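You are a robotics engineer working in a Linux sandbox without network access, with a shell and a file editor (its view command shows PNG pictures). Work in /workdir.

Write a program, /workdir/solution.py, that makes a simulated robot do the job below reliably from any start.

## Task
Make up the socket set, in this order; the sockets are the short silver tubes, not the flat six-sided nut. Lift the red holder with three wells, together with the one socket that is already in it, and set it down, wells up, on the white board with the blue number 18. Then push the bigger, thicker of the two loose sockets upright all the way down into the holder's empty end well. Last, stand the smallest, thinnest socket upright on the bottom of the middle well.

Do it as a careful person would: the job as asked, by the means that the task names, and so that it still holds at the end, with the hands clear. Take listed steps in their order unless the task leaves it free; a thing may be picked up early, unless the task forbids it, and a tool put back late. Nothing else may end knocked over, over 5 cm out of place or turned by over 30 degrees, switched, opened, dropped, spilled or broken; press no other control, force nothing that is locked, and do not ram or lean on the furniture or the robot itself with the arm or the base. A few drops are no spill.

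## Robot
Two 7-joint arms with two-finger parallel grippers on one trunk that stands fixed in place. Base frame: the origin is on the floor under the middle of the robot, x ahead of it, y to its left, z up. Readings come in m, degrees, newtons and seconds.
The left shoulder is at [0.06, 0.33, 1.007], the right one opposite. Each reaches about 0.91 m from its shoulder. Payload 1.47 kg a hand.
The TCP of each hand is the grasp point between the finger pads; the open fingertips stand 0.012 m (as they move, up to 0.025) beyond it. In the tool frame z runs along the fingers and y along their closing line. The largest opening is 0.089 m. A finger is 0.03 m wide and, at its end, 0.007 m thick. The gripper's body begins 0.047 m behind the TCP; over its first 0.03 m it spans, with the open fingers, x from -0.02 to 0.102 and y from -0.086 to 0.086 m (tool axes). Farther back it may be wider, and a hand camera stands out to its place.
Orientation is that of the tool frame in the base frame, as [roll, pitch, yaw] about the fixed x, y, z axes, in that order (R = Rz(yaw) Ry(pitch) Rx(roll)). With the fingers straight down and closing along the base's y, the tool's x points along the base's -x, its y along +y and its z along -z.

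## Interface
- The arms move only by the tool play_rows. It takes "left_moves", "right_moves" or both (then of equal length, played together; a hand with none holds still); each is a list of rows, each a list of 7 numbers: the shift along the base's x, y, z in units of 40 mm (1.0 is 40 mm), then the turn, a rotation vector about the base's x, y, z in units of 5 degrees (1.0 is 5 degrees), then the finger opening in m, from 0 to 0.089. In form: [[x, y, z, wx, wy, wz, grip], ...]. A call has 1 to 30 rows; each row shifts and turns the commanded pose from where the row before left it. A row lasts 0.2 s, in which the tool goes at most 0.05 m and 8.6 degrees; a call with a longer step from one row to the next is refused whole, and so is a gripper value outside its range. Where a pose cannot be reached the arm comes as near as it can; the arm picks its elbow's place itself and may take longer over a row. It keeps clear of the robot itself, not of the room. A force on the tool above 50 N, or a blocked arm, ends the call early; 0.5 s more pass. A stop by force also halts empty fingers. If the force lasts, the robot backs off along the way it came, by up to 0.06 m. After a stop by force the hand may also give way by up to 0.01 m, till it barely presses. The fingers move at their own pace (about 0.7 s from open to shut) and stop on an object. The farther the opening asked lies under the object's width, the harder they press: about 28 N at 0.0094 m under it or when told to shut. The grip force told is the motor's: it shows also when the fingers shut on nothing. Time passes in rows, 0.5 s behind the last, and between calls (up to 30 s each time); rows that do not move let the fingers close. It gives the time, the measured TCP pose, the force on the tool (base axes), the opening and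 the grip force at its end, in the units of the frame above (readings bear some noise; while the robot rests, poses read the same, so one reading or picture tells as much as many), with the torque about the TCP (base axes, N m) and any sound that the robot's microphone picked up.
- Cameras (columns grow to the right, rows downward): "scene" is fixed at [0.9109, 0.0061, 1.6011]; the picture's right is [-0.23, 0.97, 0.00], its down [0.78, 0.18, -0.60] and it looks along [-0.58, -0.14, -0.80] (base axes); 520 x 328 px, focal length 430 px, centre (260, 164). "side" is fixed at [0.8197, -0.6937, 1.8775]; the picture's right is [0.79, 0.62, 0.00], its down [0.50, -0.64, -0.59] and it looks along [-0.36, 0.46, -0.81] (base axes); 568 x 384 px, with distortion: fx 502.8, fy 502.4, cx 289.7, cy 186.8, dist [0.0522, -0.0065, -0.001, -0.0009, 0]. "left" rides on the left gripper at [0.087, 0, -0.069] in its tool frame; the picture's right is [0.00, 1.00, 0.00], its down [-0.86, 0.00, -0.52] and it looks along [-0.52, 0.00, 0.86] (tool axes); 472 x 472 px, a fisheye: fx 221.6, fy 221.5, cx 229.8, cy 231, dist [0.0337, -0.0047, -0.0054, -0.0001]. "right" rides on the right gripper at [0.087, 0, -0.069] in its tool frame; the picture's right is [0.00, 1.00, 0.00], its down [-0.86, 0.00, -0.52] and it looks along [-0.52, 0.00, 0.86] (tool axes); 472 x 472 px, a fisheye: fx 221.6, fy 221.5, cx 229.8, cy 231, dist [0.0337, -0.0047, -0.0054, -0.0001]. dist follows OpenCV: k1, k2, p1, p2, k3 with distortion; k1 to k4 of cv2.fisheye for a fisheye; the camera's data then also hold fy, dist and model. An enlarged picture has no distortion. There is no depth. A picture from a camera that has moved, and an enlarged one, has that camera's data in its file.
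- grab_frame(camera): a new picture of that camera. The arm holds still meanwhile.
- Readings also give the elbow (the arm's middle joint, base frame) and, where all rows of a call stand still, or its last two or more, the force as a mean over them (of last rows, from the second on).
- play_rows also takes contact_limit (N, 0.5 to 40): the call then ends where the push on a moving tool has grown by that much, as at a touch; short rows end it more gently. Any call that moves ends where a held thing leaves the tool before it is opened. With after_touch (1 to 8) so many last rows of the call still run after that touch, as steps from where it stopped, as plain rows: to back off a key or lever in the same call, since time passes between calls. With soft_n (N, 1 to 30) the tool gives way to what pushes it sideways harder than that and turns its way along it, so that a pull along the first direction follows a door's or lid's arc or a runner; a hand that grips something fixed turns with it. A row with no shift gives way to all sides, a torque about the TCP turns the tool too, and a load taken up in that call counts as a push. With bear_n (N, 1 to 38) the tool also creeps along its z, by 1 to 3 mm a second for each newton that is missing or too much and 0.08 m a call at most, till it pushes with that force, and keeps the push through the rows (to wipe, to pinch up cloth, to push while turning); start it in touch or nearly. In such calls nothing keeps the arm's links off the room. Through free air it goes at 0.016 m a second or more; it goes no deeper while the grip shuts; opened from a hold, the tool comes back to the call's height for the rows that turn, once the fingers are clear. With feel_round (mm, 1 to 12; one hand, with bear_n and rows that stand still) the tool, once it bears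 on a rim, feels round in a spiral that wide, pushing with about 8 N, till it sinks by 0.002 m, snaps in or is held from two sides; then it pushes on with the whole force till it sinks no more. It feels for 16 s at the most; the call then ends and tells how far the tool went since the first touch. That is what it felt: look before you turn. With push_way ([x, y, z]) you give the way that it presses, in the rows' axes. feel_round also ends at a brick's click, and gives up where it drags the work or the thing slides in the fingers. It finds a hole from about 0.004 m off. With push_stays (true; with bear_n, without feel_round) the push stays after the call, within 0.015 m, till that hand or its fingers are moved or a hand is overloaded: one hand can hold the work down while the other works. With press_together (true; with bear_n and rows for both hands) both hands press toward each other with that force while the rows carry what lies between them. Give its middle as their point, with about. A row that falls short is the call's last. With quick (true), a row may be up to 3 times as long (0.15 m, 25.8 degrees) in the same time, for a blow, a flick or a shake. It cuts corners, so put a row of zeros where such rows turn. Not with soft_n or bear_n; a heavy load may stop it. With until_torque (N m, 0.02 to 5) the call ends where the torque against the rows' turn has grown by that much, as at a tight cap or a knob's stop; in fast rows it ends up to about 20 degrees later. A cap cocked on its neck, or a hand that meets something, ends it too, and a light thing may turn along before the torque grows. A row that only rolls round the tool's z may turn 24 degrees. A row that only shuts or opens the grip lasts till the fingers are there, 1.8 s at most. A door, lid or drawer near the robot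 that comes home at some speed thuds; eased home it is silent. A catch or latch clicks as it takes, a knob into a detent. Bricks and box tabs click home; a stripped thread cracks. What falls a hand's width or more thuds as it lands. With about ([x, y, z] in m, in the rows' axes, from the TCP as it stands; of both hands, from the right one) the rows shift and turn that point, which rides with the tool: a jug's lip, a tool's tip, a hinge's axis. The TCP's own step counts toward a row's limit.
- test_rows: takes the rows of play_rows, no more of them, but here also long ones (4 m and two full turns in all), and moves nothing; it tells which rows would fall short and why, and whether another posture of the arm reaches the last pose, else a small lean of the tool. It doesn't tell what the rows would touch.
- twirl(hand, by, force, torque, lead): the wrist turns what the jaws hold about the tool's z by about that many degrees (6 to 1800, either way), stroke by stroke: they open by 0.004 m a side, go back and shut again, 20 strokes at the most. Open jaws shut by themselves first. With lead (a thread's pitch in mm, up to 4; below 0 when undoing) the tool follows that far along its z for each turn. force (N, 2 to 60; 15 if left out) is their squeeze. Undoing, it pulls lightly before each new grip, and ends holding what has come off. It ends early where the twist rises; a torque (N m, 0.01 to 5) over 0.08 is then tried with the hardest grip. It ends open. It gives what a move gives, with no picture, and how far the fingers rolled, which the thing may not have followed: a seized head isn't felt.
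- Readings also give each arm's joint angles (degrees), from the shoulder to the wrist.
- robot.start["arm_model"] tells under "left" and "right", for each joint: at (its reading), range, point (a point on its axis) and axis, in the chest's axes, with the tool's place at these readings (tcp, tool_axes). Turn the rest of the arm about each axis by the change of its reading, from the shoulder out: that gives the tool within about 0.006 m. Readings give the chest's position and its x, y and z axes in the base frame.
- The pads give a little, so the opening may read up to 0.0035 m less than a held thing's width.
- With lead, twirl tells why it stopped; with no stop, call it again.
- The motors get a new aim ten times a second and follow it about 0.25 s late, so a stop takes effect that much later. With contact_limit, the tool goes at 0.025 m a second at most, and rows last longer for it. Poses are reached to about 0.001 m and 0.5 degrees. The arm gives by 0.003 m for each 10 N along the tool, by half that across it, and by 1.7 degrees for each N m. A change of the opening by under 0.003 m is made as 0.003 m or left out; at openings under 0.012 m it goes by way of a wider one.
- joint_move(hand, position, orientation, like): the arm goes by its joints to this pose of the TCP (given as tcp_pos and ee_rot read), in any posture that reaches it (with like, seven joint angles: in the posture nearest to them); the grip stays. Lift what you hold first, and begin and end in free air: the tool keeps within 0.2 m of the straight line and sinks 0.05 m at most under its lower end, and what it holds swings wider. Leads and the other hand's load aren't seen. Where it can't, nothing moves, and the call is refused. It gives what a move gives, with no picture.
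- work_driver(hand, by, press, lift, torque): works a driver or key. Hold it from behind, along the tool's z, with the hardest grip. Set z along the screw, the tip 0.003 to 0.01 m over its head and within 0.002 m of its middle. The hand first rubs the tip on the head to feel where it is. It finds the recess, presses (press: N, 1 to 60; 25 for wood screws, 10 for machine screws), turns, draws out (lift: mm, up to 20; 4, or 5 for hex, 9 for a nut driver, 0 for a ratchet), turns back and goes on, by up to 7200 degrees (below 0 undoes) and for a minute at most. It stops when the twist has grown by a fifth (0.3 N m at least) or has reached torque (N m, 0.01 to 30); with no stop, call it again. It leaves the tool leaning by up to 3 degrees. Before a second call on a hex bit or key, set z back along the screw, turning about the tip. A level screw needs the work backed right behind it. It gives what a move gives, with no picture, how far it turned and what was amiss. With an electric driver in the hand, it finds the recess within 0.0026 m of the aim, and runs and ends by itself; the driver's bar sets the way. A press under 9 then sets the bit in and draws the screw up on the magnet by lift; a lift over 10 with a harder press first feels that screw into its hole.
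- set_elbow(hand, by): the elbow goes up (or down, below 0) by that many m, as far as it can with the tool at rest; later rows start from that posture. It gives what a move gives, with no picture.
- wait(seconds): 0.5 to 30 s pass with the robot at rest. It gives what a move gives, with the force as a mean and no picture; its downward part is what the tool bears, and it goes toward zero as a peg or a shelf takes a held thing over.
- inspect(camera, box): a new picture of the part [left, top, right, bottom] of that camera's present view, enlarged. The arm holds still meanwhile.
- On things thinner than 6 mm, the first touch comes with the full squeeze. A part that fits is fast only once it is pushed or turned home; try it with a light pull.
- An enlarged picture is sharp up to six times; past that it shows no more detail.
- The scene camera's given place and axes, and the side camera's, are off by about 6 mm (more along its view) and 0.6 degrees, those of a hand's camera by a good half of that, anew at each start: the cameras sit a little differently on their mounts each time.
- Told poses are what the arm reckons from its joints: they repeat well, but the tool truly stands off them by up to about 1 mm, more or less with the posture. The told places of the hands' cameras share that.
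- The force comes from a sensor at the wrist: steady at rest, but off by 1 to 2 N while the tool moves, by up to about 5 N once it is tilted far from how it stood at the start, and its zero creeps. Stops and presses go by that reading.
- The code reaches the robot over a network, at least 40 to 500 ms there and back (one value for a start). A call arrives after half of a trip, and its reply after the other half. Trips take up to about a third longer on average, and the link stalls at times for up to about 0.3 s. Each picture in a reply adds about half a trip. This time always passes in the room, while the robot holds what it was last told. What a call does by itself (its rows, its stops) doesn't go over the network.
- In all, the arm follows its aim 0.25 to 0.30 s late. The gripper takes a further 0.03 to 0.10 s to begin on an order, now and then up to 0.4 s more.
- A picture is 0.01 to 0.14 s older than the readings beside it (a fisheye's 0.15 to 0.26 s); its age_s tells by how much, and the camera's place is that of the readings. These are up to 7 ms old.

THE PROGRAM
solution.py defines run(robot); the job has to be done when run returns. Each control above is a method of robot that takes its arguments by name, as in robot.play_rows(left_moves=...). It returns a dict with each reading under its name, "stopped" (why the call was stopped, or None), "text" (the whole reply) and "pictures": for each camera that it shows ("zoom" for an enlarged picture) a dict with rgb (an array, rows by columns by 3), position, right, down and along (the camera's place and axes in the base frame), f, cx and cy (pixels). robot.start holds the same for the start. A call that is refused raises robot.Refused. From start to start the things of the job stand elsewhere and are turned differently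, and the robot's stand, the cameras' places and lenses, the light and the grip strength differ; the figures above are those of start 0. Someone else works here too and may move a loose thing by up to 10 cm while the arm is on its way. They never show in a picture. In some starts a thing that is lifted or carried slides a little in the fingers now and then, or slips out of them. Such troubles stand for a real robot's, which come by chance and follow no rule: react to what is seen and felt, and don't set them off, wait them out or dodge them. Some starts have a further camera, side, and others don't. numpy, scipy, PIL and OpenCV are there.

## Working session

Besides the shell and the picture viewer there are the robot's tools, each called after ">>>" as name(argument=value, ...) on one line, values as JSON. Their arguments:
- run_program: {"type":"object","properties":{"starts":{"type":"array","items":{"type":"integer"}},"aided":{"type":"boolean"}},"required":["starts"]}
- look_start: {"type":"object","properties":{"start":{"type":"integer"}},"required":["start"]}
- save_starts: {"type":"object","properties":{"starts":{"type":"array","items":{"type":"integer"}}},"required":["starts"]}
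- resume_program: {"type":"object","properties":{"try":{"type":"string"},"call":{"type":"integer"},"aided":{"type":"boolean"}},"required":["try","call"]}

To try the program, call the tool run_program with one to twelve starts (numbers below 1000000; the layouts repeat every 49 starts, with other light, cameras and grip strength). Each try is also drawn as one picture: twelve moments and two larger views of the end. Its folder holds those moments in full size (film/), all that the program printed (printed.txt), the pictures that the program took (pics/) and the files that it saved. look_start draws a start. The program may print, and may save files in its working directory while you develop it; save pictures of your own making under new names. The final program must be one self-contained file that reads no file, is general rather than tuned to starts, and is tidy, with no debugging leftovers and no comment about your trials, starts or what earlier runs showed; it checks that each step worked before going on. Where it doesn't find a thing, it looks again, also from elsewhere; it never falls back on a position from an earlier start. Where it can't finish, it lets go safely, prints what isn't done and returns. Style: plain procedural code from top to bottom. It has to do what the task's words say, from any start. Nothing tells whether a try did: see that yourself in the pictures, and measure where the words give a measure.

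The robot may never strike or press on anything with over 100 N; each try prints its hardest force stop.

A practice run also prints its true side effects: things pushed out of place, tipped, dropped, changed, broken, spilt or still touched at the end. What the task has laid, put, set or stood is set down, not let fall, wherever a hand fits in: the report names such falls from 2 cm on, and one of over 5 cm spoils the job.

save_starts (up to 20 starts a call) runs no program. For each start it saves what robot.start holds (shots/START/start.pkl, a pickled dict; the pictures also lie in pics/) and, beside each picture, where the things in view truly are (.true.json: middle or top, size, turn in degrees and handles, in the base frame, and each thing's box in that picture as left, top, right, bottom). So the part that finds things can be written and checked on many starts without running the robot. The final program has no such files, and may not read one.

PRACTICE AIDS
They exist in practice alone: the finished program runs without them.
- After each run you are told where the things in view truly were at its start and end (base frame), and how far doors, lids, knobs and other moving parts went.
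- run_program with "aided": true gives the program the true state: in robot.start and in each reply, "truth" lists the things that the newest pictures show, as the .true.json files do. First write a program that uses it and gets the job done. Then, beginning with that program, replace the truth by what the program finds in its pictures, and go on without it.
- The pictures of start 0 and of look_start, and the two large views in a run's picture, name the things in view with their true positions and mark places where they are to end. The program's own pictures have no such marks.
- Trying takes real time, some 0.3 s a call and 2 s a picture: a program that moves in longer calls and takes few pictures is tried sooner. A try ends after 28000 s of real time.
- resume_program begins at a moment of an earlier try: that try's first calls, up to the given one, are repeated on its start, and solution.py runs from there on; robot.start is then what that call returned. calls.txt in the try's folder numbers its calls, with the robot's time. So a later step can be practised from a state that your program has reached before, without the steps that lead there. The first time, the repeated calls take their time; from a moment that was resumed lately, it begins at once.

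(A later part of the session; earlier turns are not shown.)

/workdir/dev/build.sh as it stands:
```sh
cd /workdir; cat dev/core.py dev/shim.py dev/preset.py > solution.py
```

```bash
cd /workdir; cat dev/shim.py; cat dev/lo.sh; cat dev/audit.py; cat dev/ed.py; cat dev/off.py; cat dev/rl.py
```

```text
# ======== development logging ========
import pickle as _pk, time as _tm, traceback as _tb
_OUT = open("out.txt", "w"); _LOG = []; _T = {"clock": 0, "depth": 0, "truth": {}}
def _fmt(v):
    if isinstance(v, np.ndarray):
        return "[" + " ".join(f"{x:.4f}" if abs(x) < 1.5 else f"{x:.1f}" for x in v) + "]" if v.ndim == 1 and len(v) < 10 else f"<{v.shape}>"
    if isinstance(v, (float, np.floating)): return f"{v:.4g}"
    if isinstance(v, dict): return f"pic{v.get('n')}" if "rgb" in v else "{..}"
    if isinstance(v, SimpleNamespace): return "" if hasattr(v, "robot") else f"<{v.name} {v.hand} {v.pose[3]:.0f} {v.pose[4]:.0f}>{v.tilt:.0f} {'D' if v.direct else 'L' if v.lies else 'R'}>"
    if isinstance(v, (list, tuple)): return "(" + ", ".join(_fmt(x) for x in v[:5]) + ")"
    return str(v)
def _P(*a): print(f"{_T['clock']:6.1f}", " " * _T["depth"], *a, file=_OUT, flush=True)
def _wrap(name, pre=False):
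    f = globals()[name]
    def g(*a, **k):
        head = name + "(" + ", ".join(x for x in map(_fmt, a) if x) + ")"
        if pre: _P(">", head); _T["depth"] += 1
        t = _tm.process_time()
        try: r = f(*a, **k)
        finally: _T["depth"] -= pre
        t = _tm.process_time() - t
        if name == "choose": head = "choose"
        if name == "can_follow": head = "can_follow"
        if (not pre or r is not None) and not (name == "can_follow" and r): _P("<" if pre else "=", name if pre else head, "->", _fmt(r), f"[{t:.1f}s]" if t > 1 else "")
        if name in ("fit_ring", "fit_block"): _LOG.append((name, a[0].get("n"), a[1:], r))
        if name == "fit_tube": _LOG.append((name, [p["n"] for p in a[0]], a[1:], r))
        if name == "calibrate": _P("mount", _fmt(a[0].mount[a[1]]))
        if name == "survey": _LOG.append(("survey", a[0].clutter, dict(a[0].place), dict(a[0].mount))); _P("places", {k: _fmt(v) for k, v in a[0].place.items()})
        return r
    globals()[name] = g
class _Robot:
    def __init__(self, r): self.r = r; self.start = r.start; self.Refused = r.Refused; self.n = 0
    def __getattr__(self, name):
        def call(**k):
            self.n += 1
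            q = getattr(self.r, name)(**k)
            _T["clock"] = q.get("clock", _T["clock"])
            for p in q.get("pictures", {}).values(): p["n"] = self.n
            if name == "play_rows":
                h = "left" if "left_moves" in k else "right"
                if "contact_limit" in k or q["stopped"] or "reach" in q["text"] or "sound" in q["text"] or "heard" in q["text"]:
                    extra = [l for l in q["text"].split("\n") if not l.startswith(("left_", "right_", "clock", "chest", "stopped")) and "allow a turn" not in l]
                    _P(f"#{self.n}", h, k.get("contact_limit"), q[h + "_tcp_pos"], "F", q[h + "_contact_force"], "w", q[h + "_gripper_width"], (q["stopped"] or "")[:90], str(extra)[:150] if extra else "")
                _LOG.append(("move", self.n, h, {a: b for a, b in q.items() if a.startswith(h) or a == "clock"}))
            for t in q.get("truth") or []:
                if t["name"] in ("socket", "socket holder", "number board"):
                    key = (t["name"], t["size"][0]); val = (t["centre"], t["yaw"], t["tilt"])
                    if q.get("pictures") and _T["truth"].get(key) != val: _T["truth"][key] = val; _P("   truth", key, val)
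            return q
        return call
_photo = photo
def photo(s, *a, **k):
    p = _photo(s, *a, **k)
    _LOG.append(("pic", p["n"], dict({a: b for a, b in p.items() if a != "rgb"}, png=cv2.imencode(".png", p["rgb"])[1])))
    return p
for _n in ("fit_ring", "fit_block", "locate", "choose", "can_follow", "fit_tube", "hollowness", "find_bumps", "check_wells"): _wrap(_n)
for _n in ("survey", "calibrate", "fetch", "deliver", "rest", "insert", "set_down", "press_home", "review", "recover", "look_again", "retrieve", "stand_up", "look_around", "examine", "let_go"): _wrap(_n, True)
_run = run
def run(robot):
    if len(robot.start.get("pictures", {})) < 3:
        robot.start["pictures"] = {c: robot.grab_frame(camera=c)["pictures"][c] for c in ("left", "right", "scene")}
    try: _run(_Robot(robot))
    except Exception: _P(_tb.format_exc()); print("CRASH")
    finally: _pk.dump(_LOG, open("log.pkl", "wb"))
_STATES = {}; PRESET = {}; LOAD = None; DROPS = []
_next = next_step
def next_step(s):
    global LOAD
    if LOAD:
        vars(s).update(_pk.load(open(f"/workdir/runs/{LOAD[0]}/states.pkl", "rb"))[LOAD[1]]); LOAD = None
    vars(s).update(PRESET); PRESET.clear()
    _STATES[s.robot.n] = _pk.loads(_pk.dumps({k: v for k, v in vars(s).items() if k not in ("robot", "now", "pic", "heading")}))
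    _pk.dump(_STATES, open("states.pkl", "wb")); _P(f"STEP after call {s.robot.n}", sorted(s.inside))
    return _next(s)
_hold = check_hold
def check_hold(s):
    r = _hold(s); p, t = tool_frame(s, s.held.hand)
    _P("   held middle", _fmt(p + t @ s.held.foot + 0.017 * UP))
    return r
_carry = carry
def carry(s, ends):
    for d in DROPS:
        if d[0] == s.held.name:
            DROPS.remove(d); h = s.held.hand
            if d[1] == "goal": _carry(s, ends)
            here = tool_pose(s, h)
            move(s, h, here + [0, 0, d[2], 0, 0]); move(s, h, here + [d[3], d[4], d[2], d[6] if len(d) > 6 else 0, d[5]])
            set_grip(s, h, s.held.width + 0.03); move(s, h, raised(tool_pose(s, h), 0.04)); set_grip(s, h, 0.0); _P("INJECTED DROP")
            raise RuntimeError("injected drop")
    r = _carry(s, ends); _P("carry ->", _fmt(r)); return r
_unwind = unwind
def unwind(s, hand):
    j = s.now[hand + "_joint angles"]; _unwind(s, hand)
    if j != s.now[hand + "_joint angles"]: _P("unwound", hand, [round(x) for x in j], [round(x) for x in s.now[hand + "_joint angles"]])
def OLD(run, **k):
    v = [l for l in _pk.load(open(f"/workdir/runs/{run}/log.pkl", "rb")) if l[0] == "survey"][0]
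    PRESET.update(mount=v[3], calibrated=set(SIDE), fixtures=cv2.dilate(height_map(np.repeat(v[1], 2, 0)), np.ones((3, 3))), surveys=1, **k)
import builtins as _b
_SAID = set()
def print(*a, **k):
    if "file" not in k:
        _P("PRINT", *a)
        if str(a) in _SAID: return
        _SAID.add(str(a))
    _b.print(*a, **k)
#!/bin/sh
# lo.sh [run] [from-regex] [n]: filtered log
r=${1:-$(ls -d /workdir/runs/0* | tail -1)}; case $r in /*) ;; *_*) r=/workdir/runs/$r;; *) r=$(ls -d /workdir/runs/*_start$r | tail -1);; esac
grep -v "fit_ring\|fit_block\|hollowness\|= locate\|> review\|< review\|> carry\|> take\|> deliver" $r/out.txt | sed -n "/${2:-.}/,\$p" | sed 's/stopped in row \([0-9]*\) ([a-z]* hand): the force on the tool changed.*/touch/; s/(pic[0-9, pic]*)/pics/; s/  */ /g' | cut -c1-200 | head -${3:-70}
import sys,glob,re,pickle,numpy as np
for run in [r for a in sys.argv[1:] for r in sorted(glob.glob(f'/workdir/runs/{a}*'),key=lambda r:int(r.split('start')[1]))]:
    txt=open(run+'/out.txt').read(); L=pickle.load(open(run+'/log.pkl','rb'))
    rings=[(round(l[3][2],2),l[2][0][:2]+'H'*(len(l[2])>3),l[1]) for l in L if l[0]=='fit_ring']
    blocks=[(round(l[3][1],2),l[2][0][:2],l[1]) for l in L if l[0]=='fit_block']
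    plans=[m.replace('right','r').replace('left','l').replace(' ',',') for m in re.findall(r'= choose -> <(.*?)> ',txt)]
    odd=[l.strip()[:150] for l in txt.split('\n') if re.match(r'\s*[\d.]+\s+#\d+ \w+ None',l) and 'left the tool' not in l]
    J=[l[3][l[2]+'_joint angles'] for l in L if l[0]=='move']
    press=re.findall(r'#\d+ \w+ 38 \[.*?, .*?, (.*?)\]',txt)
    early=[m for m in re.findall(r'#(\d+) \w+ 4 \[.*?\] F \[.*?\] w 0.0(?:3[4-9]|4|5|6)\d* stopped',txt)]
    f=lambda v:' '.join(f'{b}{c}:{a}' for a,b,c in sorted(v)[:3])
    print(run.split('/')[-1],'surveys',txt.count('> survey'),' '.join(plans),'| ring',f(rings),'| block',f(blocks),'| press',press,'| j3 %d'%abs(np.array(J)[:,2]).max(),'| rim',txt.count('< insert -> False'),'early',early,'unwound',txt.count('unwound'),'nofollow',txt.count('can_follow'))
    for o in odd[:3]: print('     ',o)
p='/workdir/dev/core.py'; t=open(p).read()
def rep(a,b,n=1):
    global t
    assert t.count(a)==n,(t.count(a),a)
    t=t.replace(a,b)
def fn(name,new):
    """replace a whole top-level function"""
    global t
    i=t.index('\ndef '+name+'(')+1
    import re
    m=re.search(r'\n\n\n(?=\S)',t[i:])
    j=i+m.start() if m else len(t)-1
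    t=t[:i]+new.strip('\n')+t[j:]
def save():
    compile(t,p,'exec'); open(p,'w').write(t)
    import os; os.system('cd /workdir && sh dev/build.sh')
import pickle,numpy as np,cv2,core
from core import *
np.set_printoptions(precision=3,suppress=True,linewidth=180)
LUT=cv2.applyColorMap(np.arange(256,dtype=np.uint8)[:,None],cv2.COLORMAP_JET)[:,0]
def state(run,call=None):
    S=pickle.load(open(f'/workdir/runs/{run}/states.pkl','rb')); k=max(S) if call is None else call
    return SimpleNamespace(**S[k])
def show(s,out='m1.png',paths=(),box=(0.25,1.05,-0.5,0.42)):
    k=1000; im=np.full((int((box[1]-box[0])*k),int((box[3]-box[2])*k),3),40,np.uint8)
    px=lambda p:(int((box[3]-p[1])*k),int((box[1]-p[0])*k))
    for p in s.bench.data[::20]: cv2.circle(im,px(p),1,(80,80,80),-1)
    pts=np.vstack([s.clutter]+[top_points(n,p) for n,p in known_parts(s)])
    for p in pts[np.argsort(pts[:,2])]:
        c=LUT[int(min(255,(p[2]-BENCH)/.12*255))]; cv2.circle(im,px(p),2,[int(x) for x in c],-1)
    for path in paths:
        for p in path: cv2.circle(im,px(p),2,(255,255,255),-1)
    if out: cv2.imwrite(out,im)
    return im
import pickle,cv2,numpy as np,glob,sys
sys.path.insert(0,'/workdir/dev')
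def load(run):
    if isinstance(run,int) or run.isdigit(): run=sorted(glob.glob(f'/workdir/runs/*_start{run}'))[-1]
    elif not run.startswith('/'): run='/workdir/runs/'+run
    L=pickle.load(open(run+'/log.pkl','rb'))
    pics={}
    for l in L:
        if l[0]=='pic':
            p=dict(l[2]); p['rgb']=cv2.imdecode(p.pop('png'),1); pics[l[1]]=p
    return L,pics
def sheet(ims,cols,out,size=400):
    T=[]
    for im in ims:
        k=size/max(im.shape[:2]); im=cv2.resize(im,None,fx=k,fy=k,interpolation=cv2.INTER_AREA)
        t=np.zeros((size,size,3),np.uint8); t[:im.shape[0],:im.shape[1]]=im[:size,:size]; T.append(t)
    while len(T)%cols: T.append(T[0]*0)
    cv2.imwrite(out,np.vstack([np.hstack(T[i:i+cols]) for i in range(0,len(T),cols)])[:,:,::-1])
if __name__=='__main__':
    L,pics=load(sys.argv[1]); ims=[]
    for n in sys.argv[3:]:
        im=pics[int(n)]['rgb'].copy(); cv2.putText(im,n,(5,25),0,.8,(255,255,0),2); ims.append(im)
    sheet(ims,min(4,len(ims)),'/workdir/dev/m1.png',int(sys.argv[2]))
```

```bash
cd /workdir; sh dev/build.sh; cp dev/core.py dev/core_v4.py; wc -l solution.py
```

```text
1603 solution.py
```

>>> run_program(starts=[1,13], aided=true)

```text
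start 1: the program ran to its end; ended at 310 s after 153 calls; force stops 0; side effects: none; picture: runs/020_start1/film.png
truly, at the start (base frame, m): socket holder middle [0.462, 0.183, 0.788], turned 130.0 degrees; number board middle [0.45, -0.136, 0.786], turned 1.0 degrees; socket middle [0.435, 0.031, 0.797], turned -145.0 degrees; near socket well top [0.493, 0.209, 0.783], turned 130.0 degrees; socket middle [0.645, 0.126, 0.797], turned -80.0 degrees; middle socket well top [0.462, 0.183, 0.783], turned 130.0 degrees; socket middle [0.431, 0.157, 0.8], turned 130.0 degrees; nut middle [0.66, -0.08, 0.786], turned -90.0 degrees
truly, at the end (base frame, m): socket holder middle [0.449, -0.137, 0.8], turned 120.0 degrees; number board middle [0.45, -0.136, 0.786], turned 1.0 degrees; socket middle [0.484, -0.117, 0.812], turned 106.0 degrees; near socket well top [0.484, -0.117, 0.795], turned 120.0 degrees; socket middle [0.449, -0.138, 0.813], turned -29.0 degrees; middle socket well top [0.449, -0.137, 0.795], turned 120.0 degrees
truly, parts that move: crane pump lever turns from 0 (shut) to 40 (open) degrees: -0 at the start, -0 to -0 on the way, -0 at the end; battery tester contact arm turns from 0 (shut) to 100 (open) degrees: 100 at the start, 100 to 100 on the way, 100 at the end; battery tester test button slides from 0 (shut) to 5 (open) mm: -0 at the start, -0 to -0 on the way, -0 at the end
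The socket set is made up.

start 13: the program ran to its end; ended at 501 s after 239 calls; force stops 0; side effects: none; picture: runs/020_start13/film.png
truly, at the start (base frame, m): socket holder middle [0.673, 0.073, 0.788], turned 93.0 degrees; number board middle [0.437, -0.143, 0.786], turned -100.0 degrees; socket middle [0.383, 0.048, 0.797], turned 118.0 degrees; near socket well top [0.713, 0.075, 0.783], turned 93.0 degrees; socket middle [0.85, -0.081, 0.797], turned 101.0 degrees; middle socket well top [0.673, 0.073, 0.783], turned 93.0 degrees; bolt middle [0.687, -0.358, 0.787], turned 160.0 degrees; nut middle [0.66, -0.18, 0.786], turned -90.0 degrees; torch battery middle [0.74, -0.26, 0.81], turned -90.0 degrees; torch battery middle [0.74, -0.32, 0.81], turned -90.0 degrees; bolt middle [0.687, -0.403, 0.787], turned 160.0 degrees; new spark plug middle [0.76, -0.125, 0.829], turned -90.0 degrees; cylinder head middle [0.76, -0.08, 0.799], turned -90.0 degrees; battery tester test button middle [0.867, -0.34, 0.811], slid to -0.0 (shut 0.0, open 0.005); old spark plug middle [0.76, -0.035, 0.829], turned -90.0 degrees; battery tester contact arm middle [0.93, -0.256, 0.9], turned to 100.0 degrees (shut 0.0, open 100.0)
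truly, at the end (base frame, m): socket holder middle [0.44, -0.142, 0.8], turned 45.0 degrees; number board middle [0.437, -0.143, 0.786], turned -100.0 degrees; socket middle [0.468, -0.17, 0.812], turned -157.0 degrees; near socket well top [0.468, -0.17, 0.795], turned 45.0 degrees; socket middle [0.439, -0.14, 0.813], turned 62.0 degrees; middle socket well top [0.44, -0.142, 0.795], turned 45.0 degrees; crane boom middle [0.745, 0.713, 1.135], slid to -0.0 (shut 0.0, open 0.09)
truly, parts that move: battery tester test button slides from 0 (shut) to 5 (open) mm: -0 at the start, -0 to -0 on the way, -0 at the end; battery tester contact arm turns from 0 (shut) to 100 (open) degrees: 100 at the start, 100 to 100 on the way, 100 at the end; crane pump lever turns from 0 (shut) to 40 (open) degrees: -0 at the start, -0 to -0 on the way, -0 at the end; crane boom slides from 0 (shut) to 90 (open) mm: -0 at the start, -0 to -0 on the way, -0 at the end
The socket set is made up.
```

```bash
cd /workdir; python dev/audit.py 020; sh dev/lo.sh 020_start13 . 90
```

```text
020_start1 surveys 1 holder,r,40,0>0,D big,l,-40,0>0,D small,l,-20,0>0,D | ring bi30:0.75 bi70:0.79 biH111:0.85 | block ho91:0.41 ho75:0.44 ho78:0.44 | press ['0.8526'] | j3 47 | rim 0 early [] unwound 0 nofollow 0
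020_start13 surveys 2 holder,l,4,0>0,D big,r,50,0>0,D small,r,0,32>32,R small,r,10,28>28,R small,r,10,0>0,D | ring sm139:0.54 bi123:0.67 se80:0.75 | block ho235:0.38 ho227:0.44 ho80:0.5 | press ['0.8538'] | j3 56 | rim 0 early [] unwound 1 nofollow 0
 0.0 STEP after call 0 ['seated']
 0.0 > survey()
 6.8 unwound right [113, -38, -87, 101, -38, 84, -148] [26, -13, 2, 109, 0, 84, 28]
 23.9 truth ('socket holder', 0.04) ([0.673, 0.073, 0.788], 93.0, 0)
 23.9 truth ('number board', 0.2) ([0.437, -0.143, 0.786], -100.0, 0)
 23.9 truth ('socket', 0.026) ([0.383, 0.048, 0.797], 118.0, 0)
 23.9 truth ('socket', 0.018) ([0.85, -0.081, 0.797], 101.0, 0)
 23.9 truth ('socket', 0.025) ([0.633, 0.071, 0.8], 93.0, 0)
 46.4 > calibrate(left, pics)
 75.7 mount [-1.4242 0.0468 -0.4888 -0.0656 0.0054 -0.0041]
 114.5 > calibrate(right, pics)
 140.5 mount [1.0424 -1.0134 -2.7 -0.0369 0.0435 -0.1362]
 140.5 = find_bumps(<(120794, 3)>) -> ((45, [0.7396 -0.3240 0.8360]), (45, [0.7403 -0.2600 0.8360]), (42, [0.6578 -0.1826 0.7940]), (29.5, [0.9490 -0.2415 0.7975]), (27, [0.4485 -0.0676 0.7975])) 
 140.5 places {'board': '[0.4380 -0.1420 0.7800 80.0]', 'holder': '[0.6740 0.0740 0.7800 4.0]', 'big': '[0.3840 0.0480 0.7800 0.0000]', 'small': '[0.8510 -0.0820 0.7800 0.0000]', 'seated': 'None'}
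 140.5 STEP after call 71 ['seated']
 140.5 > fetch(holder)
 187.4 = choose -> <holder left 4 0>0 D> 
 193.3 = check_wells() -> True 
 199.4 #82 left 4 [0.665, 0.0731, 0.8061] F [0.4, 0.4, -0.3] w 0.064 
 211.8 carry -> (315, [0.4380 -0.1420 0.7920 315.0])
 211.8 truth ('socket holder', 0.04) ([0.438, -0.141, 0.828], 45.0, 0)
 211.8 truth ('socket', 0.025) ([0.409, -0.113, 0.841], 45.0, 0)
 211.8 > set_down(315, [0.4378 -0.1409 0.7920 315.0])
 218.4 #91 left 8 [0.4318, -0.1358, 0.819] F [0.8, 0.7, 0.6] w 0.0399 touch
 223.3 truth ('socket holder', 0.04) ([0.438, -0.141, 0.8], 45.0, 0)
 223.3 truth ('socket', 0.025) ([0.409, -0.113, 0.812], 45.0, 0)
 223.3 = check_wells() -> True 
 223.3 STEP after call 96 ['seated']
 223.3 > fetch(big)
 238.4 = choose -> <big right 50 0>0 D> 
 250.3 #107 right 4 [0.3833, 0.0474, 0.8217] F [0.0, 0.0, 0.3] w 0.0452 
 261.9 carry -> (494.9, [0.4648 -0.1684 0.7950 0.0000])
 261.9 truth ('socket', 0.026) ([0.466, -0.168, 0.84], -157.0, 0)
 261.9 > insert(494.7)
 261.9 held middle [0.4650 -0.1688 0.8398]
 269.6 #117 right 4 [0.4658, -0.1709, 0.8367] F [0.3, 0.1, 1.4] w 0.0284 touch
 273.8 #118 right 22 [0.4662, -0.171, 0.8333] F [0.1, -0.3, 0.7] w 0.0284 touch
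 278.7 < insert -> True 
 278.7 STEP after call 121 ['big', 'seated']
 278.7 > press_home()
 280.3 truth ('socket holder', 0.04) ([0.438, -0.142, 0.8], 45.0, 0)
 280.3 truth ('socket', 0.026) ([0.466, -0.17, 0.813], -157.0, 1)
 280.3 = check_wells() -> True 
 288.6 #126 right 4 [0.4654, -0.1714, 0.8539] F [-0.1, -0.2, 1.0] w 0.0 touch
 292.9 #127 right 38 [0.4665, -0.1715, 0.8538] F [-0.1, 0.2, 0.8] w 0.0 touch
 296.2 STEP after call 129 ['big', 'seated']
 296.2 > fetch(small)
 296.2 = choose -> <small right 0 32>32 R> 
 309.8 truth ('socket holder', 0.04) ([0.44, -0.142, 0.8], 45.0, 0)
 309.8 truth ('socket', 0.026) ([0.468, -0.17, 0.812], -157.0, 0)
 315.9 #138 right 4 [0.8368, -0.0818, 0.8255] F [0.1, -0.2, 1.0] w 0.037 
 315.9 truth ('socket', 0.018) ([0.872, -0.167, 0.797], 118.0, 0)
 315.9 STEP after call 139 ['big', 'seated']
 315.9 > retrieve(small)
 315.9 > survey()
 334.6 truth ('socket', 0.025) ([0.411, -0.113, 0.812], 45.0, 0)
 395.7 = find_bumps(<(111421, 3)>) -> ((20, [0.4521 -0.0737 0.7975]), (17.5, [0.4764 -0.1391 0.8045]), (9, [0.4124 -0.0798 0.8045])) 
 395.7 places {'board': '[0.4380 -0.1420 0.7800 79.9]', 'holder': '[0.4376 -0.1430 0.7920 314.4]', 'big': 'None', 'small': '[0.8730 -0.1670 0.7800 0.0000]', 'seated': 'None'}
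 395.7 STEP after call 192 ['big', 'seated']
 395.7 > fetch(small)
 395.7 = choose -> <small right 10 28>28 R> 
 427.4 #199 right 4 [0.8613, -0.1701, 0.8266] F [0.1, -0.3, 0.8] w 0.037 
 431.1 > rest()
 441.6 carry -> (10.2, [0.5600 -0.2400 0.7800 0.2040])
 441.6 > set_down(10.2, [0.5600 -0.2400 0.7800 0.2040])
 441.6 truth ('socket', 0.018) ([0.56, -0.239, 0.825], 118.0, 0)
 441.6 held middle [0.5601 -0.2402 0.8255]
 447.8 #209 right 4 [0.5484, -0.2416, 0.8255] F [0.1, -0.4, 0.9] w 0.0201 touch
 452.6 STEP after call 212 ['big', 'seated']
 452.6 > fetch(small)
 452.6 = choose -> <small right 10 0>0 D> 
 460.0 truth ('socket', 0.018) ([0.56, -0.239, 0.797], 118.0, 0)
 466.1 #220 right 4 [0.5596, -0.2397, 0.8224] F [-0.3, -0.2, 0.4] w 0.0373 
 477.0 carry -> (314.4, [0.4376 -0.1430 0.7950 0.0000])
 477.0 truth ('socket', 0.018) ([0.438, -0.143, 0.84], 63.0, 1)
 477.0 > insert(314.7)
 477.0 truth ('socket', 0.018) ([0.438, -0.142, 0.84], 63.0, 1)
 477.0 held middle [0.4379 -0.1436 0.8393]
 484.9 #230 right 4 [0.4403, -0.1418, 0.8366] F [-0.1, -0.5, 0.7] w 0.0201 touch
 489.7 < insert -> True 
 489.7 STEP after call 233 ['big', 'seated', 'small']
 491.4 truth ('socket', 0.018) ([0.439, -0.14, 0.813], 62.0, 0)
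 491.4 = check_wells() -> True 
 491.4 > let_go()
 500.9 PRINT The socket set is made up.
```

View /workdir/runs/020_start13/film.png

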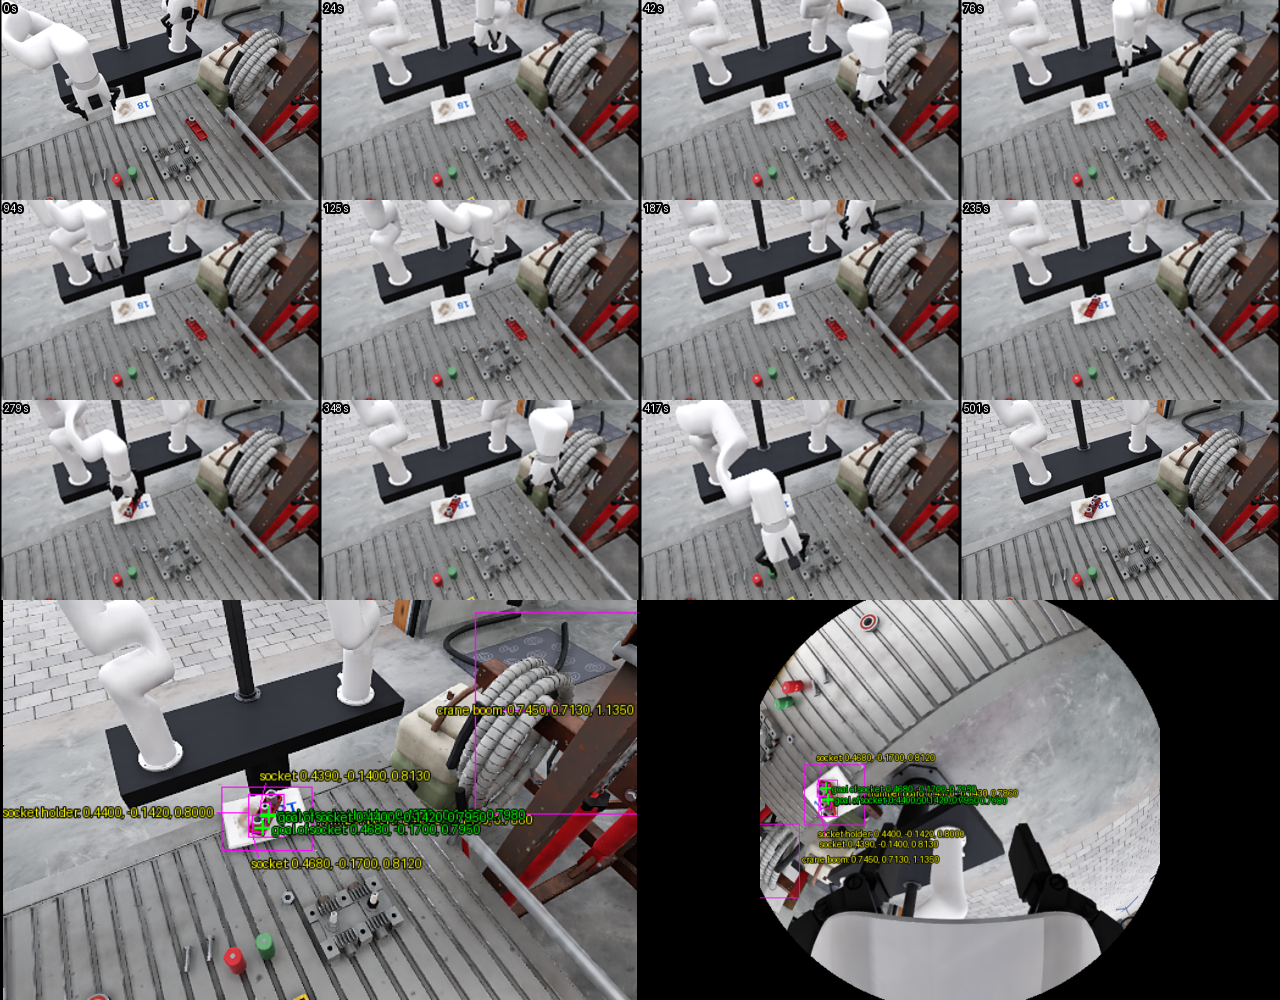

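>>> run_program(starts=[14,17,25,10,20,2], aided=true)

```text
start 14: the program ran to its end; ended at 631 s after 317 calls; force stops 0; side effects: none; picture: runs/021_start14/film.png
truly, at the start (base frame, m): socket holder middle [0.415, 0.156, 0.788], turned 22.0 degrees; number board middle [0.432, -0.248, 0.786], turned 92.0 degrees; socket middle [0.317, 0.107, 0.797], turned 80.0 degrees; near socket well top [0.43, 0.119, 0.783], turned 22.0 degrees; socket middle [0.763, 0.102, 0.797], turned 58.0 degrees; middle socket well top [0.415, 0.156, 0.783], turned 22.0 degrees; socket middle [0.4, 0.193, 0.8], turned 22.0 degrees; old spark plug middle [0.66, 0.115, 0.829], turned -90.0 degrees; nut middle [0.56, -0.03, 0.786], turned -90.0 degrees; bolt middle [0.587, -0.208, 0.787], turned 160.0 degrees; torch battery middle [0.64, -0.11, 0.81], turned -90.0 degrees; bolt middle [0.587, -0.253, 0.787], turned 160.0 degrees; torch battery middle [0.64, -0.17, 0.81], turned -90.0 degrees; cylinder head middle [0.66, 0.07, 0.799], turned -90.0 degrees; new spark plug middle [0.66, 0.025, 0.829], turned -90.0 degrees
truly, at the end (base frame, m): socket holder middle [0.429, -0.248, 0.8], turned -71.0 degrees; number board middle [0.432, -0.248, 0.786], turned 92.0 degrees; socket middle [0.392, -0.261, 0.812], turned -47.0 degrees; near socket well top [0.391, -0.261, 0.795], turned -71.0 degrees; socket middle [0.43, -0.248, 0.813], turned 88.0 degrees; middle socket well top [0.429, -0.248, 0.795], turned -71.0 degrees; crane boom middle [0.645, 0.863, 1.135], slid to -0.0 (shut 0.0, open 0.09); bearing packer lever middle [0.698, -0.625, 0.876], turned to -0.0 degrees (shut 0.0, open 14.0)
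truly, parts that move: bearing packer lever turns from 0 (shut) to 14 (open) degrees: -0 at the start, -0 to -0 on the way, -0 at the end; battery tester contact arm turns from 0 (shut) to 100 (open) degrees: 100 at the start, 100 to 100 on the way, 100 at the end; battery tester test button slides from 0 (shut) to 5 (open) mm: -0 at the start, -0 to -0 on the way, -0 at the end; crane boom slides from 0 (shut) to 90 (open) mm: -0 at the start, -0 to -0 on the way, -0 at the end; crane pump lever turns from 0 (shut) to 40 (open) degrees: -0 at the start, -0 to -0 on the way, -0 at the end; bearing packer lid turns from 0 (shut) to 100 (open) degrees: -0 at the start, -0 to -0 on the way, -0 at the end
Trouble: stopped in row 16 (right hand): the held thing left the tool
Trouble: stopped in row 12 (right hand): the held thing left the tool
The socket set is made up.

start 17: the program ran to its end; ended at 704 s after 369 calls; force stops 0; side effects: none; picture: runs/021_start17/film.png
truly, at the start (base frame, m): socket holder middle [0.652, 0.126, 0.788], turned 38.0 degrees; number board middle [0.456, -0.316, 0.786], turned 25.0 degrees; socket middle [0.494, 0.134, 0.797], turned -85.0 degrees; near socket well top [0.677, 0.094, 0.783], turned 38.0 degrees; socket middle [0.856, -0.119, 0.797], turned 20.0 degrees; middle socket well top [0.652, 0.126, 0.783], turned 38.0 degrees; socket middle [0.628, 0.157, 0.8], turned 38.0 degrees; nut middle [0.66, -0.18, 0.786], turned -90.0 degrees; bolt middle [0.687, -0.358, 0.787], turned 160.0 degrees; torch battery middle [0.74, -0.26, 0.81], turned -90.0 degrees; new spark plug middle [0.76, -0.125, 0.829], turned -90.0 degrees; torch battery middle [0.74, -0.32, 0.81], turned -90.0 degrees;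 bolt middle [0.687, -0.403, 0.787], turned 160.0 degrees; cylinder head middle [0.76, -0.08, 0.799], turned -90.0 degrees; old spark plug middle [0.76, -0.035, 0.829], turned -90.0 degrees
truly, at the end (base frame, m): socket holder middle [0.458, -0.316, 0.8], turned 32.0 degrees; number board middle [0.456, -0.316, 0.786], turned 25.0 degrees; socket middle [0.479, -0.35, 0.813], turned 72.0 degrees; near socket well top [0.479, -0.35, 0.795], turned 32.0 degrees; socket middle [0.459, -0.316, 0.813], turned -20.0 degrees; middle socket well top [0.458, -0.316, 0.795], turned 32.0 degrees; crane boom middle [0.745, 0.713, 1.135], slid to -0.0 (shut 0.0, open 0.09)
truly, parts that move: crane pump lever turns from 0 (shut) to 40 (open) degrees: -0 at the start, -0 to -0 on the way, -0 at the end; battery tester contact arm turns from 0 (shut) to 100 (open) degrees: 100 at the start, 100 to 100 on the way, 100 at the end; crane boom slides from 0 (shut) to 90 (open) mm: -0 at the start, -0 to -0 on the way, -0 at the end; battery tester test button slides from 0 (shut) to 5 (open) mm: -0 at the start, -0 to -0 on the way, -0 at the end
Trouble: stopped in row 6 (right hand): the held thing left the tool
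Trouble: stopped in row 11 (right hand): the held thing left the tool
The socket set is made up.

start 25: the program ran to its end; ended at 1013 s after 539 calls; force stops 0; side effects: none; picture: runs/021_start25/film.png
truly, at the start (base frame, m): socket holder middle [0.387, 0.226, 0.788], turned -112.0 degrees; number board middle [0.448, -0.149, 0.786], turned 90.0 degrees; socket middle [0.362, 0.106, 0.797], turned -72.0 degrees; near socket well top [0.35, 0.241, 0.783], turned -112.0 degrees; socket middle [0.82, 0.012, 0.797], turned -64.0 degrees; middle socket well top [0.387, 0.226, 0.783], turned -112.0 degrees; socket middle [0.424, 0.211, 0.8], turned -112.0 degrees; nut middle [0.61, -0.08, 0.786], turned -90.0 degrees; new spark plug middle [0.71, -0.025, 0.829], turned -90.0 degrees; torch battery middle [0.69, -0.16, 0.81], turned -90.0 degrees; old spark plug middle [0.71, 0.065, 0.829], turned -90.0 degrees; cylinder head middle [0.71, 0.02, 0.799], turned -90.0 degrees; bolt middle [0.637, -0.258, 0.787], turned 160.0 degrees; torch battery middle [0.69, -0.22, 0.81], turned -90.0 degrees; bolt middle [0.637, -0.303, 0.787], turned 160.0 degrees; crane pump lever middle [0.59, 0.463, 0.635], turned to -0.0 degrees (shut 0.0, open 40.0)
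truly, at the end (base frame, m): socket holder middle [0.449, -0.156, 0.8], turned -135.0 degrees; number board middle [0.448, -0.149, 0.786], turned 90.0 degrees; socket middle [0.42, -0.128, 0.813], turned -78.0 degrees; near socket well top [0.42, -0.128, 0.795], turned -135.0 degrees; socket middle [0.45, -0.158, 0.813], turned 15.0 degrees; middle socket well top [0.449, -0.156, 0.795], turned -135.0 degrees; crane boom middle [0.695, 0.813, 1.135], slid to -0.0 (shut 0.0, open 0.09)
truly, parts that move: crane pump lever turns from 0 (shut) to 40 (open) degrees: -0 at the start, -0 to -0 on the way, -0 at the end; battery tester contact arm turns from 0 (shut) to 100 (open) degrees: 100 at the start, 100 to 100 on the way, 100 at the end; crane boom slides from 0 (shut) to 90 (open) mm: -0 at the start, -0 to -0 on the way, -0 at the end; battery tester test button slides from 0 (shut) to 5 (open) mm: -0 at the start, -0 to -0 on the way, -0 at the end
Trouble: stopped in row 5 (left hand): the held thing left the tool
Trouble: stopped in row 4 (right hand): the held thing left the tool
Trouble: no hand can take the small
The socket set is made up.

start 10: the program ran to its end; ended at 626 s after 305 calls; force stops 0; side effects: none; picture: runs/021_start10/film.png
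truly, at the start (base frame, m): socket holder middle [0.537, 0.175, 0.788], turned 98.0 degrees; number board middle [0.497, -0.096, 0.786], turned -6.0 degrees; socket middle [0.674, -0.03, 0.797], turned -45.0 degrees; near socket well top [0.577, 0.181, 0.783], turned 98.0 degrees; socket middle [0.9, -0.172, 0.797], turned 72.0 degrees; middle socket well top [0.537, 0.175, 0.783], turned 98.0 degrees; socket middle [0.497, 0.169, 0.8], turned 98.0 degrees; nut middle [0.71, -0.18, 0.786], turned -90.0 degrees
truly, at the end (base frame, m): socket holder middle [0.497, -0.097, 0.8], turned 44.0 degrees; number board middle [0.497, -0.096, 0.786], turned -6.0 degrees; socket middle [0.525, -0.125, 0.812], turned 56.0 degrees; near socket well top [0.525, -0.125, 0.795], turned 44.0 degrees; socket middle [0.496, -0.097, 0.813], turned 155.0 degrees; middle socket well top [0.497, -0.097, 0.795], turned 44.0 degrees
truly, parts that move: crane pump lever turns from 0 (shut) to 40 (open) degrees: -0 at the start, -0 to -0 on the way, -0 at the end; battery tester contact arm turns from 0 (shut) to 100 (open) degrees: 100 at the start, 100 to 100 on the way, 100 at the end; battery tester test button slides from 0 (shut) to 5 (open) mm: -0 at the start, -0 to -0 on the way, -0 at the end
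The socket set is made up.

start 20: the program ran to its end; ended at 584 s after 262 calls; force stops 0; side effects: none; picture: runs/021_start20/film.png
truly, at the start (base frame, m): socket holder middle [0.654, 0.232, 0.788], turned 56.0 degrees; number board middle [0.56, -0.174, 0.786], turned 22.0 degrees; socket middle [0.539, 0.124, 0.797], turned 43.0 degrees; near socket well top [0.687, 0.209, 0.783], turned 56.0 degrees; socket middle [0.775, 0.175, 0.797], turned 82.0 degrees; middle socket well top [0.654, 0.232, 0.783], turned 56.0 degrees; coiled vacuum hose middle [0.489, 0.706, 0.69], turned -78.0 degrees; nut middle [0.71, -0.13, 0.786], turned -90.0 degrees; workshop vacuum switch middle [0.152, 0.789, 0.628], turned to 0.0 degrees (shut 0.0, open 90.0); torch battery middle [0.79, -0.21, 0.81], turned -90.0 degrees; bolt middle [0.737, -0.308, 0.787], turned 160.0 degrees; new spark plug middle [0.81, -0.075, 0.829], turned -90.0 degrees; torch battery middle [0.79, -0.27, 0.81], turned -90.0 degrees; old spark plug middle [0.81, 0.015, 0.829], turned -90.0 degrees; bolt middle [0.737, -0.353, 0.787], turned 160.0 degrees; cylinder head middle [0.81, -0.03, 0.799], turned -90.0 degrees
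truly, at the end (base frame, m): socket holder middle [0.559, -0.175, 0.8], turned 46.0 degrees; number board middle [0.56, -0.174, 0.786], turned 22.0 degrees; socket middle [0.588, -0.203, 0.812], turned 138.0 degrees; near socket well top [0.588, -0.203, 0.795], turned 46.0 degrees; socket middle [0.559, -0.174, 0.813], turned 147.0 degrees; middle socket well top [0.559, -0.175, 0.795], turned 46.0 degrees
truly, parts that move: workshop vacuum switch turns from 0 (shut) to 90 (open) degrees: 0 at the start, 0 to 0 on the way, 0 at the end; crane pump lever turns from 0 (shut) to 40 (open) degrees: -0 at the start, -0 to -0 on the way, -0 at the end; battery tester contact arm turns from 0 (shut) to 100 (open) degrees: 100 at the start, 100 to 100 on the way, 100 at the end; battery tester test button slides from 0 (shut) to 5 (open) mm: -0 at the start, -0 to -0 on the way, -0 at the end
Trouble: stopped in row 11 (left hand): the held thing left the tool
The socket set is made up.

start 2: the program ran to its end; ended at 353 s after 149 calls; force stops 0; side effects: none; picture: runs/021_start2/film.png
truly, at the start (base frame, m): socket holder middle [0.512, 0.221, 0.788], turned -160.0 degrees; number board middle [0.485, -0.231, 0.786], turned -29.0 degrees; socket middle [0.488, 0.113, 0.797], turned 3.0 degrees; near socket well top [0.498, 0.258, 0.783], turned -160.0 degrees; socket middle [0.663, -0.193, 0.797], turned -180.0 degrees; middle socket well top [0.512, 0.221, 0.783], turned -160.0 degrees; socket middle [0.526, 0.183, 0.8], turned -160.0 degrees; nut middle [0.66, -0.13, 0.786], turned -90.0 degrees; bolt middle [0.687, -0.308, 0.787], turned 160.0 degrees; torch battery middle [0.74, -0.21, 0.81], turned -90.0 degrees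; new spark plug middle [0.76, -0.075, 0.829], turned -90.0 degrees; torch battery middle [0.74, -0.27, 0.81], turned -90.0 degrees; bolt middle [0.687, -0.353, 0.787], turned 160.0 degrees; cylinder head middle [0.76, -0.03, 0.799], turned -90.0 degrees; old spark plug middle [0.76, 0.015, 0.829], turned -90.0 degrees
truly, at the end (base frame, m): socket holder middle [0.484, -0.232, 0.8], turned 104.0 degrees; number board middle [0.485, -0.231, 0.786], turned -29.0 degrees; socket middle [0.523, -0.222, 0.812], turned -32.0 degrees; near socket well top [0.523, -0.222, 0.795], turned 104.0 degrees; socket middle [0.485, -0.232, 0.813], turned -94.0 degrees; middle socket well top [0.484, -0.232, 0.795], turned 104.0 degrees; crane boom middle [0.745, 0.763, 1.135], slid to -0.0 (shut 0.0, open 0.09)
truly, parts that move: crane pump lever turns from 0 (shut) to 40 (open) degrees: -0 at the start, -0 to -0 on the way, -0 at the end; battery tester contact arm turns from 0 (shut) to 100 (open) degrees: 100 at the start, 100 to 100 on the way, 100 at the end; crane boom slides from 0 (shut) to 90 (open) mm: -0 at the start, -0 to -0 on the way, -0 at the end; battery tester test button slides from 0 (shut) to 5 (open) mm: -0 at the start, -0 to -0 on the way, -0 at the end
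The socket set is made up.
```

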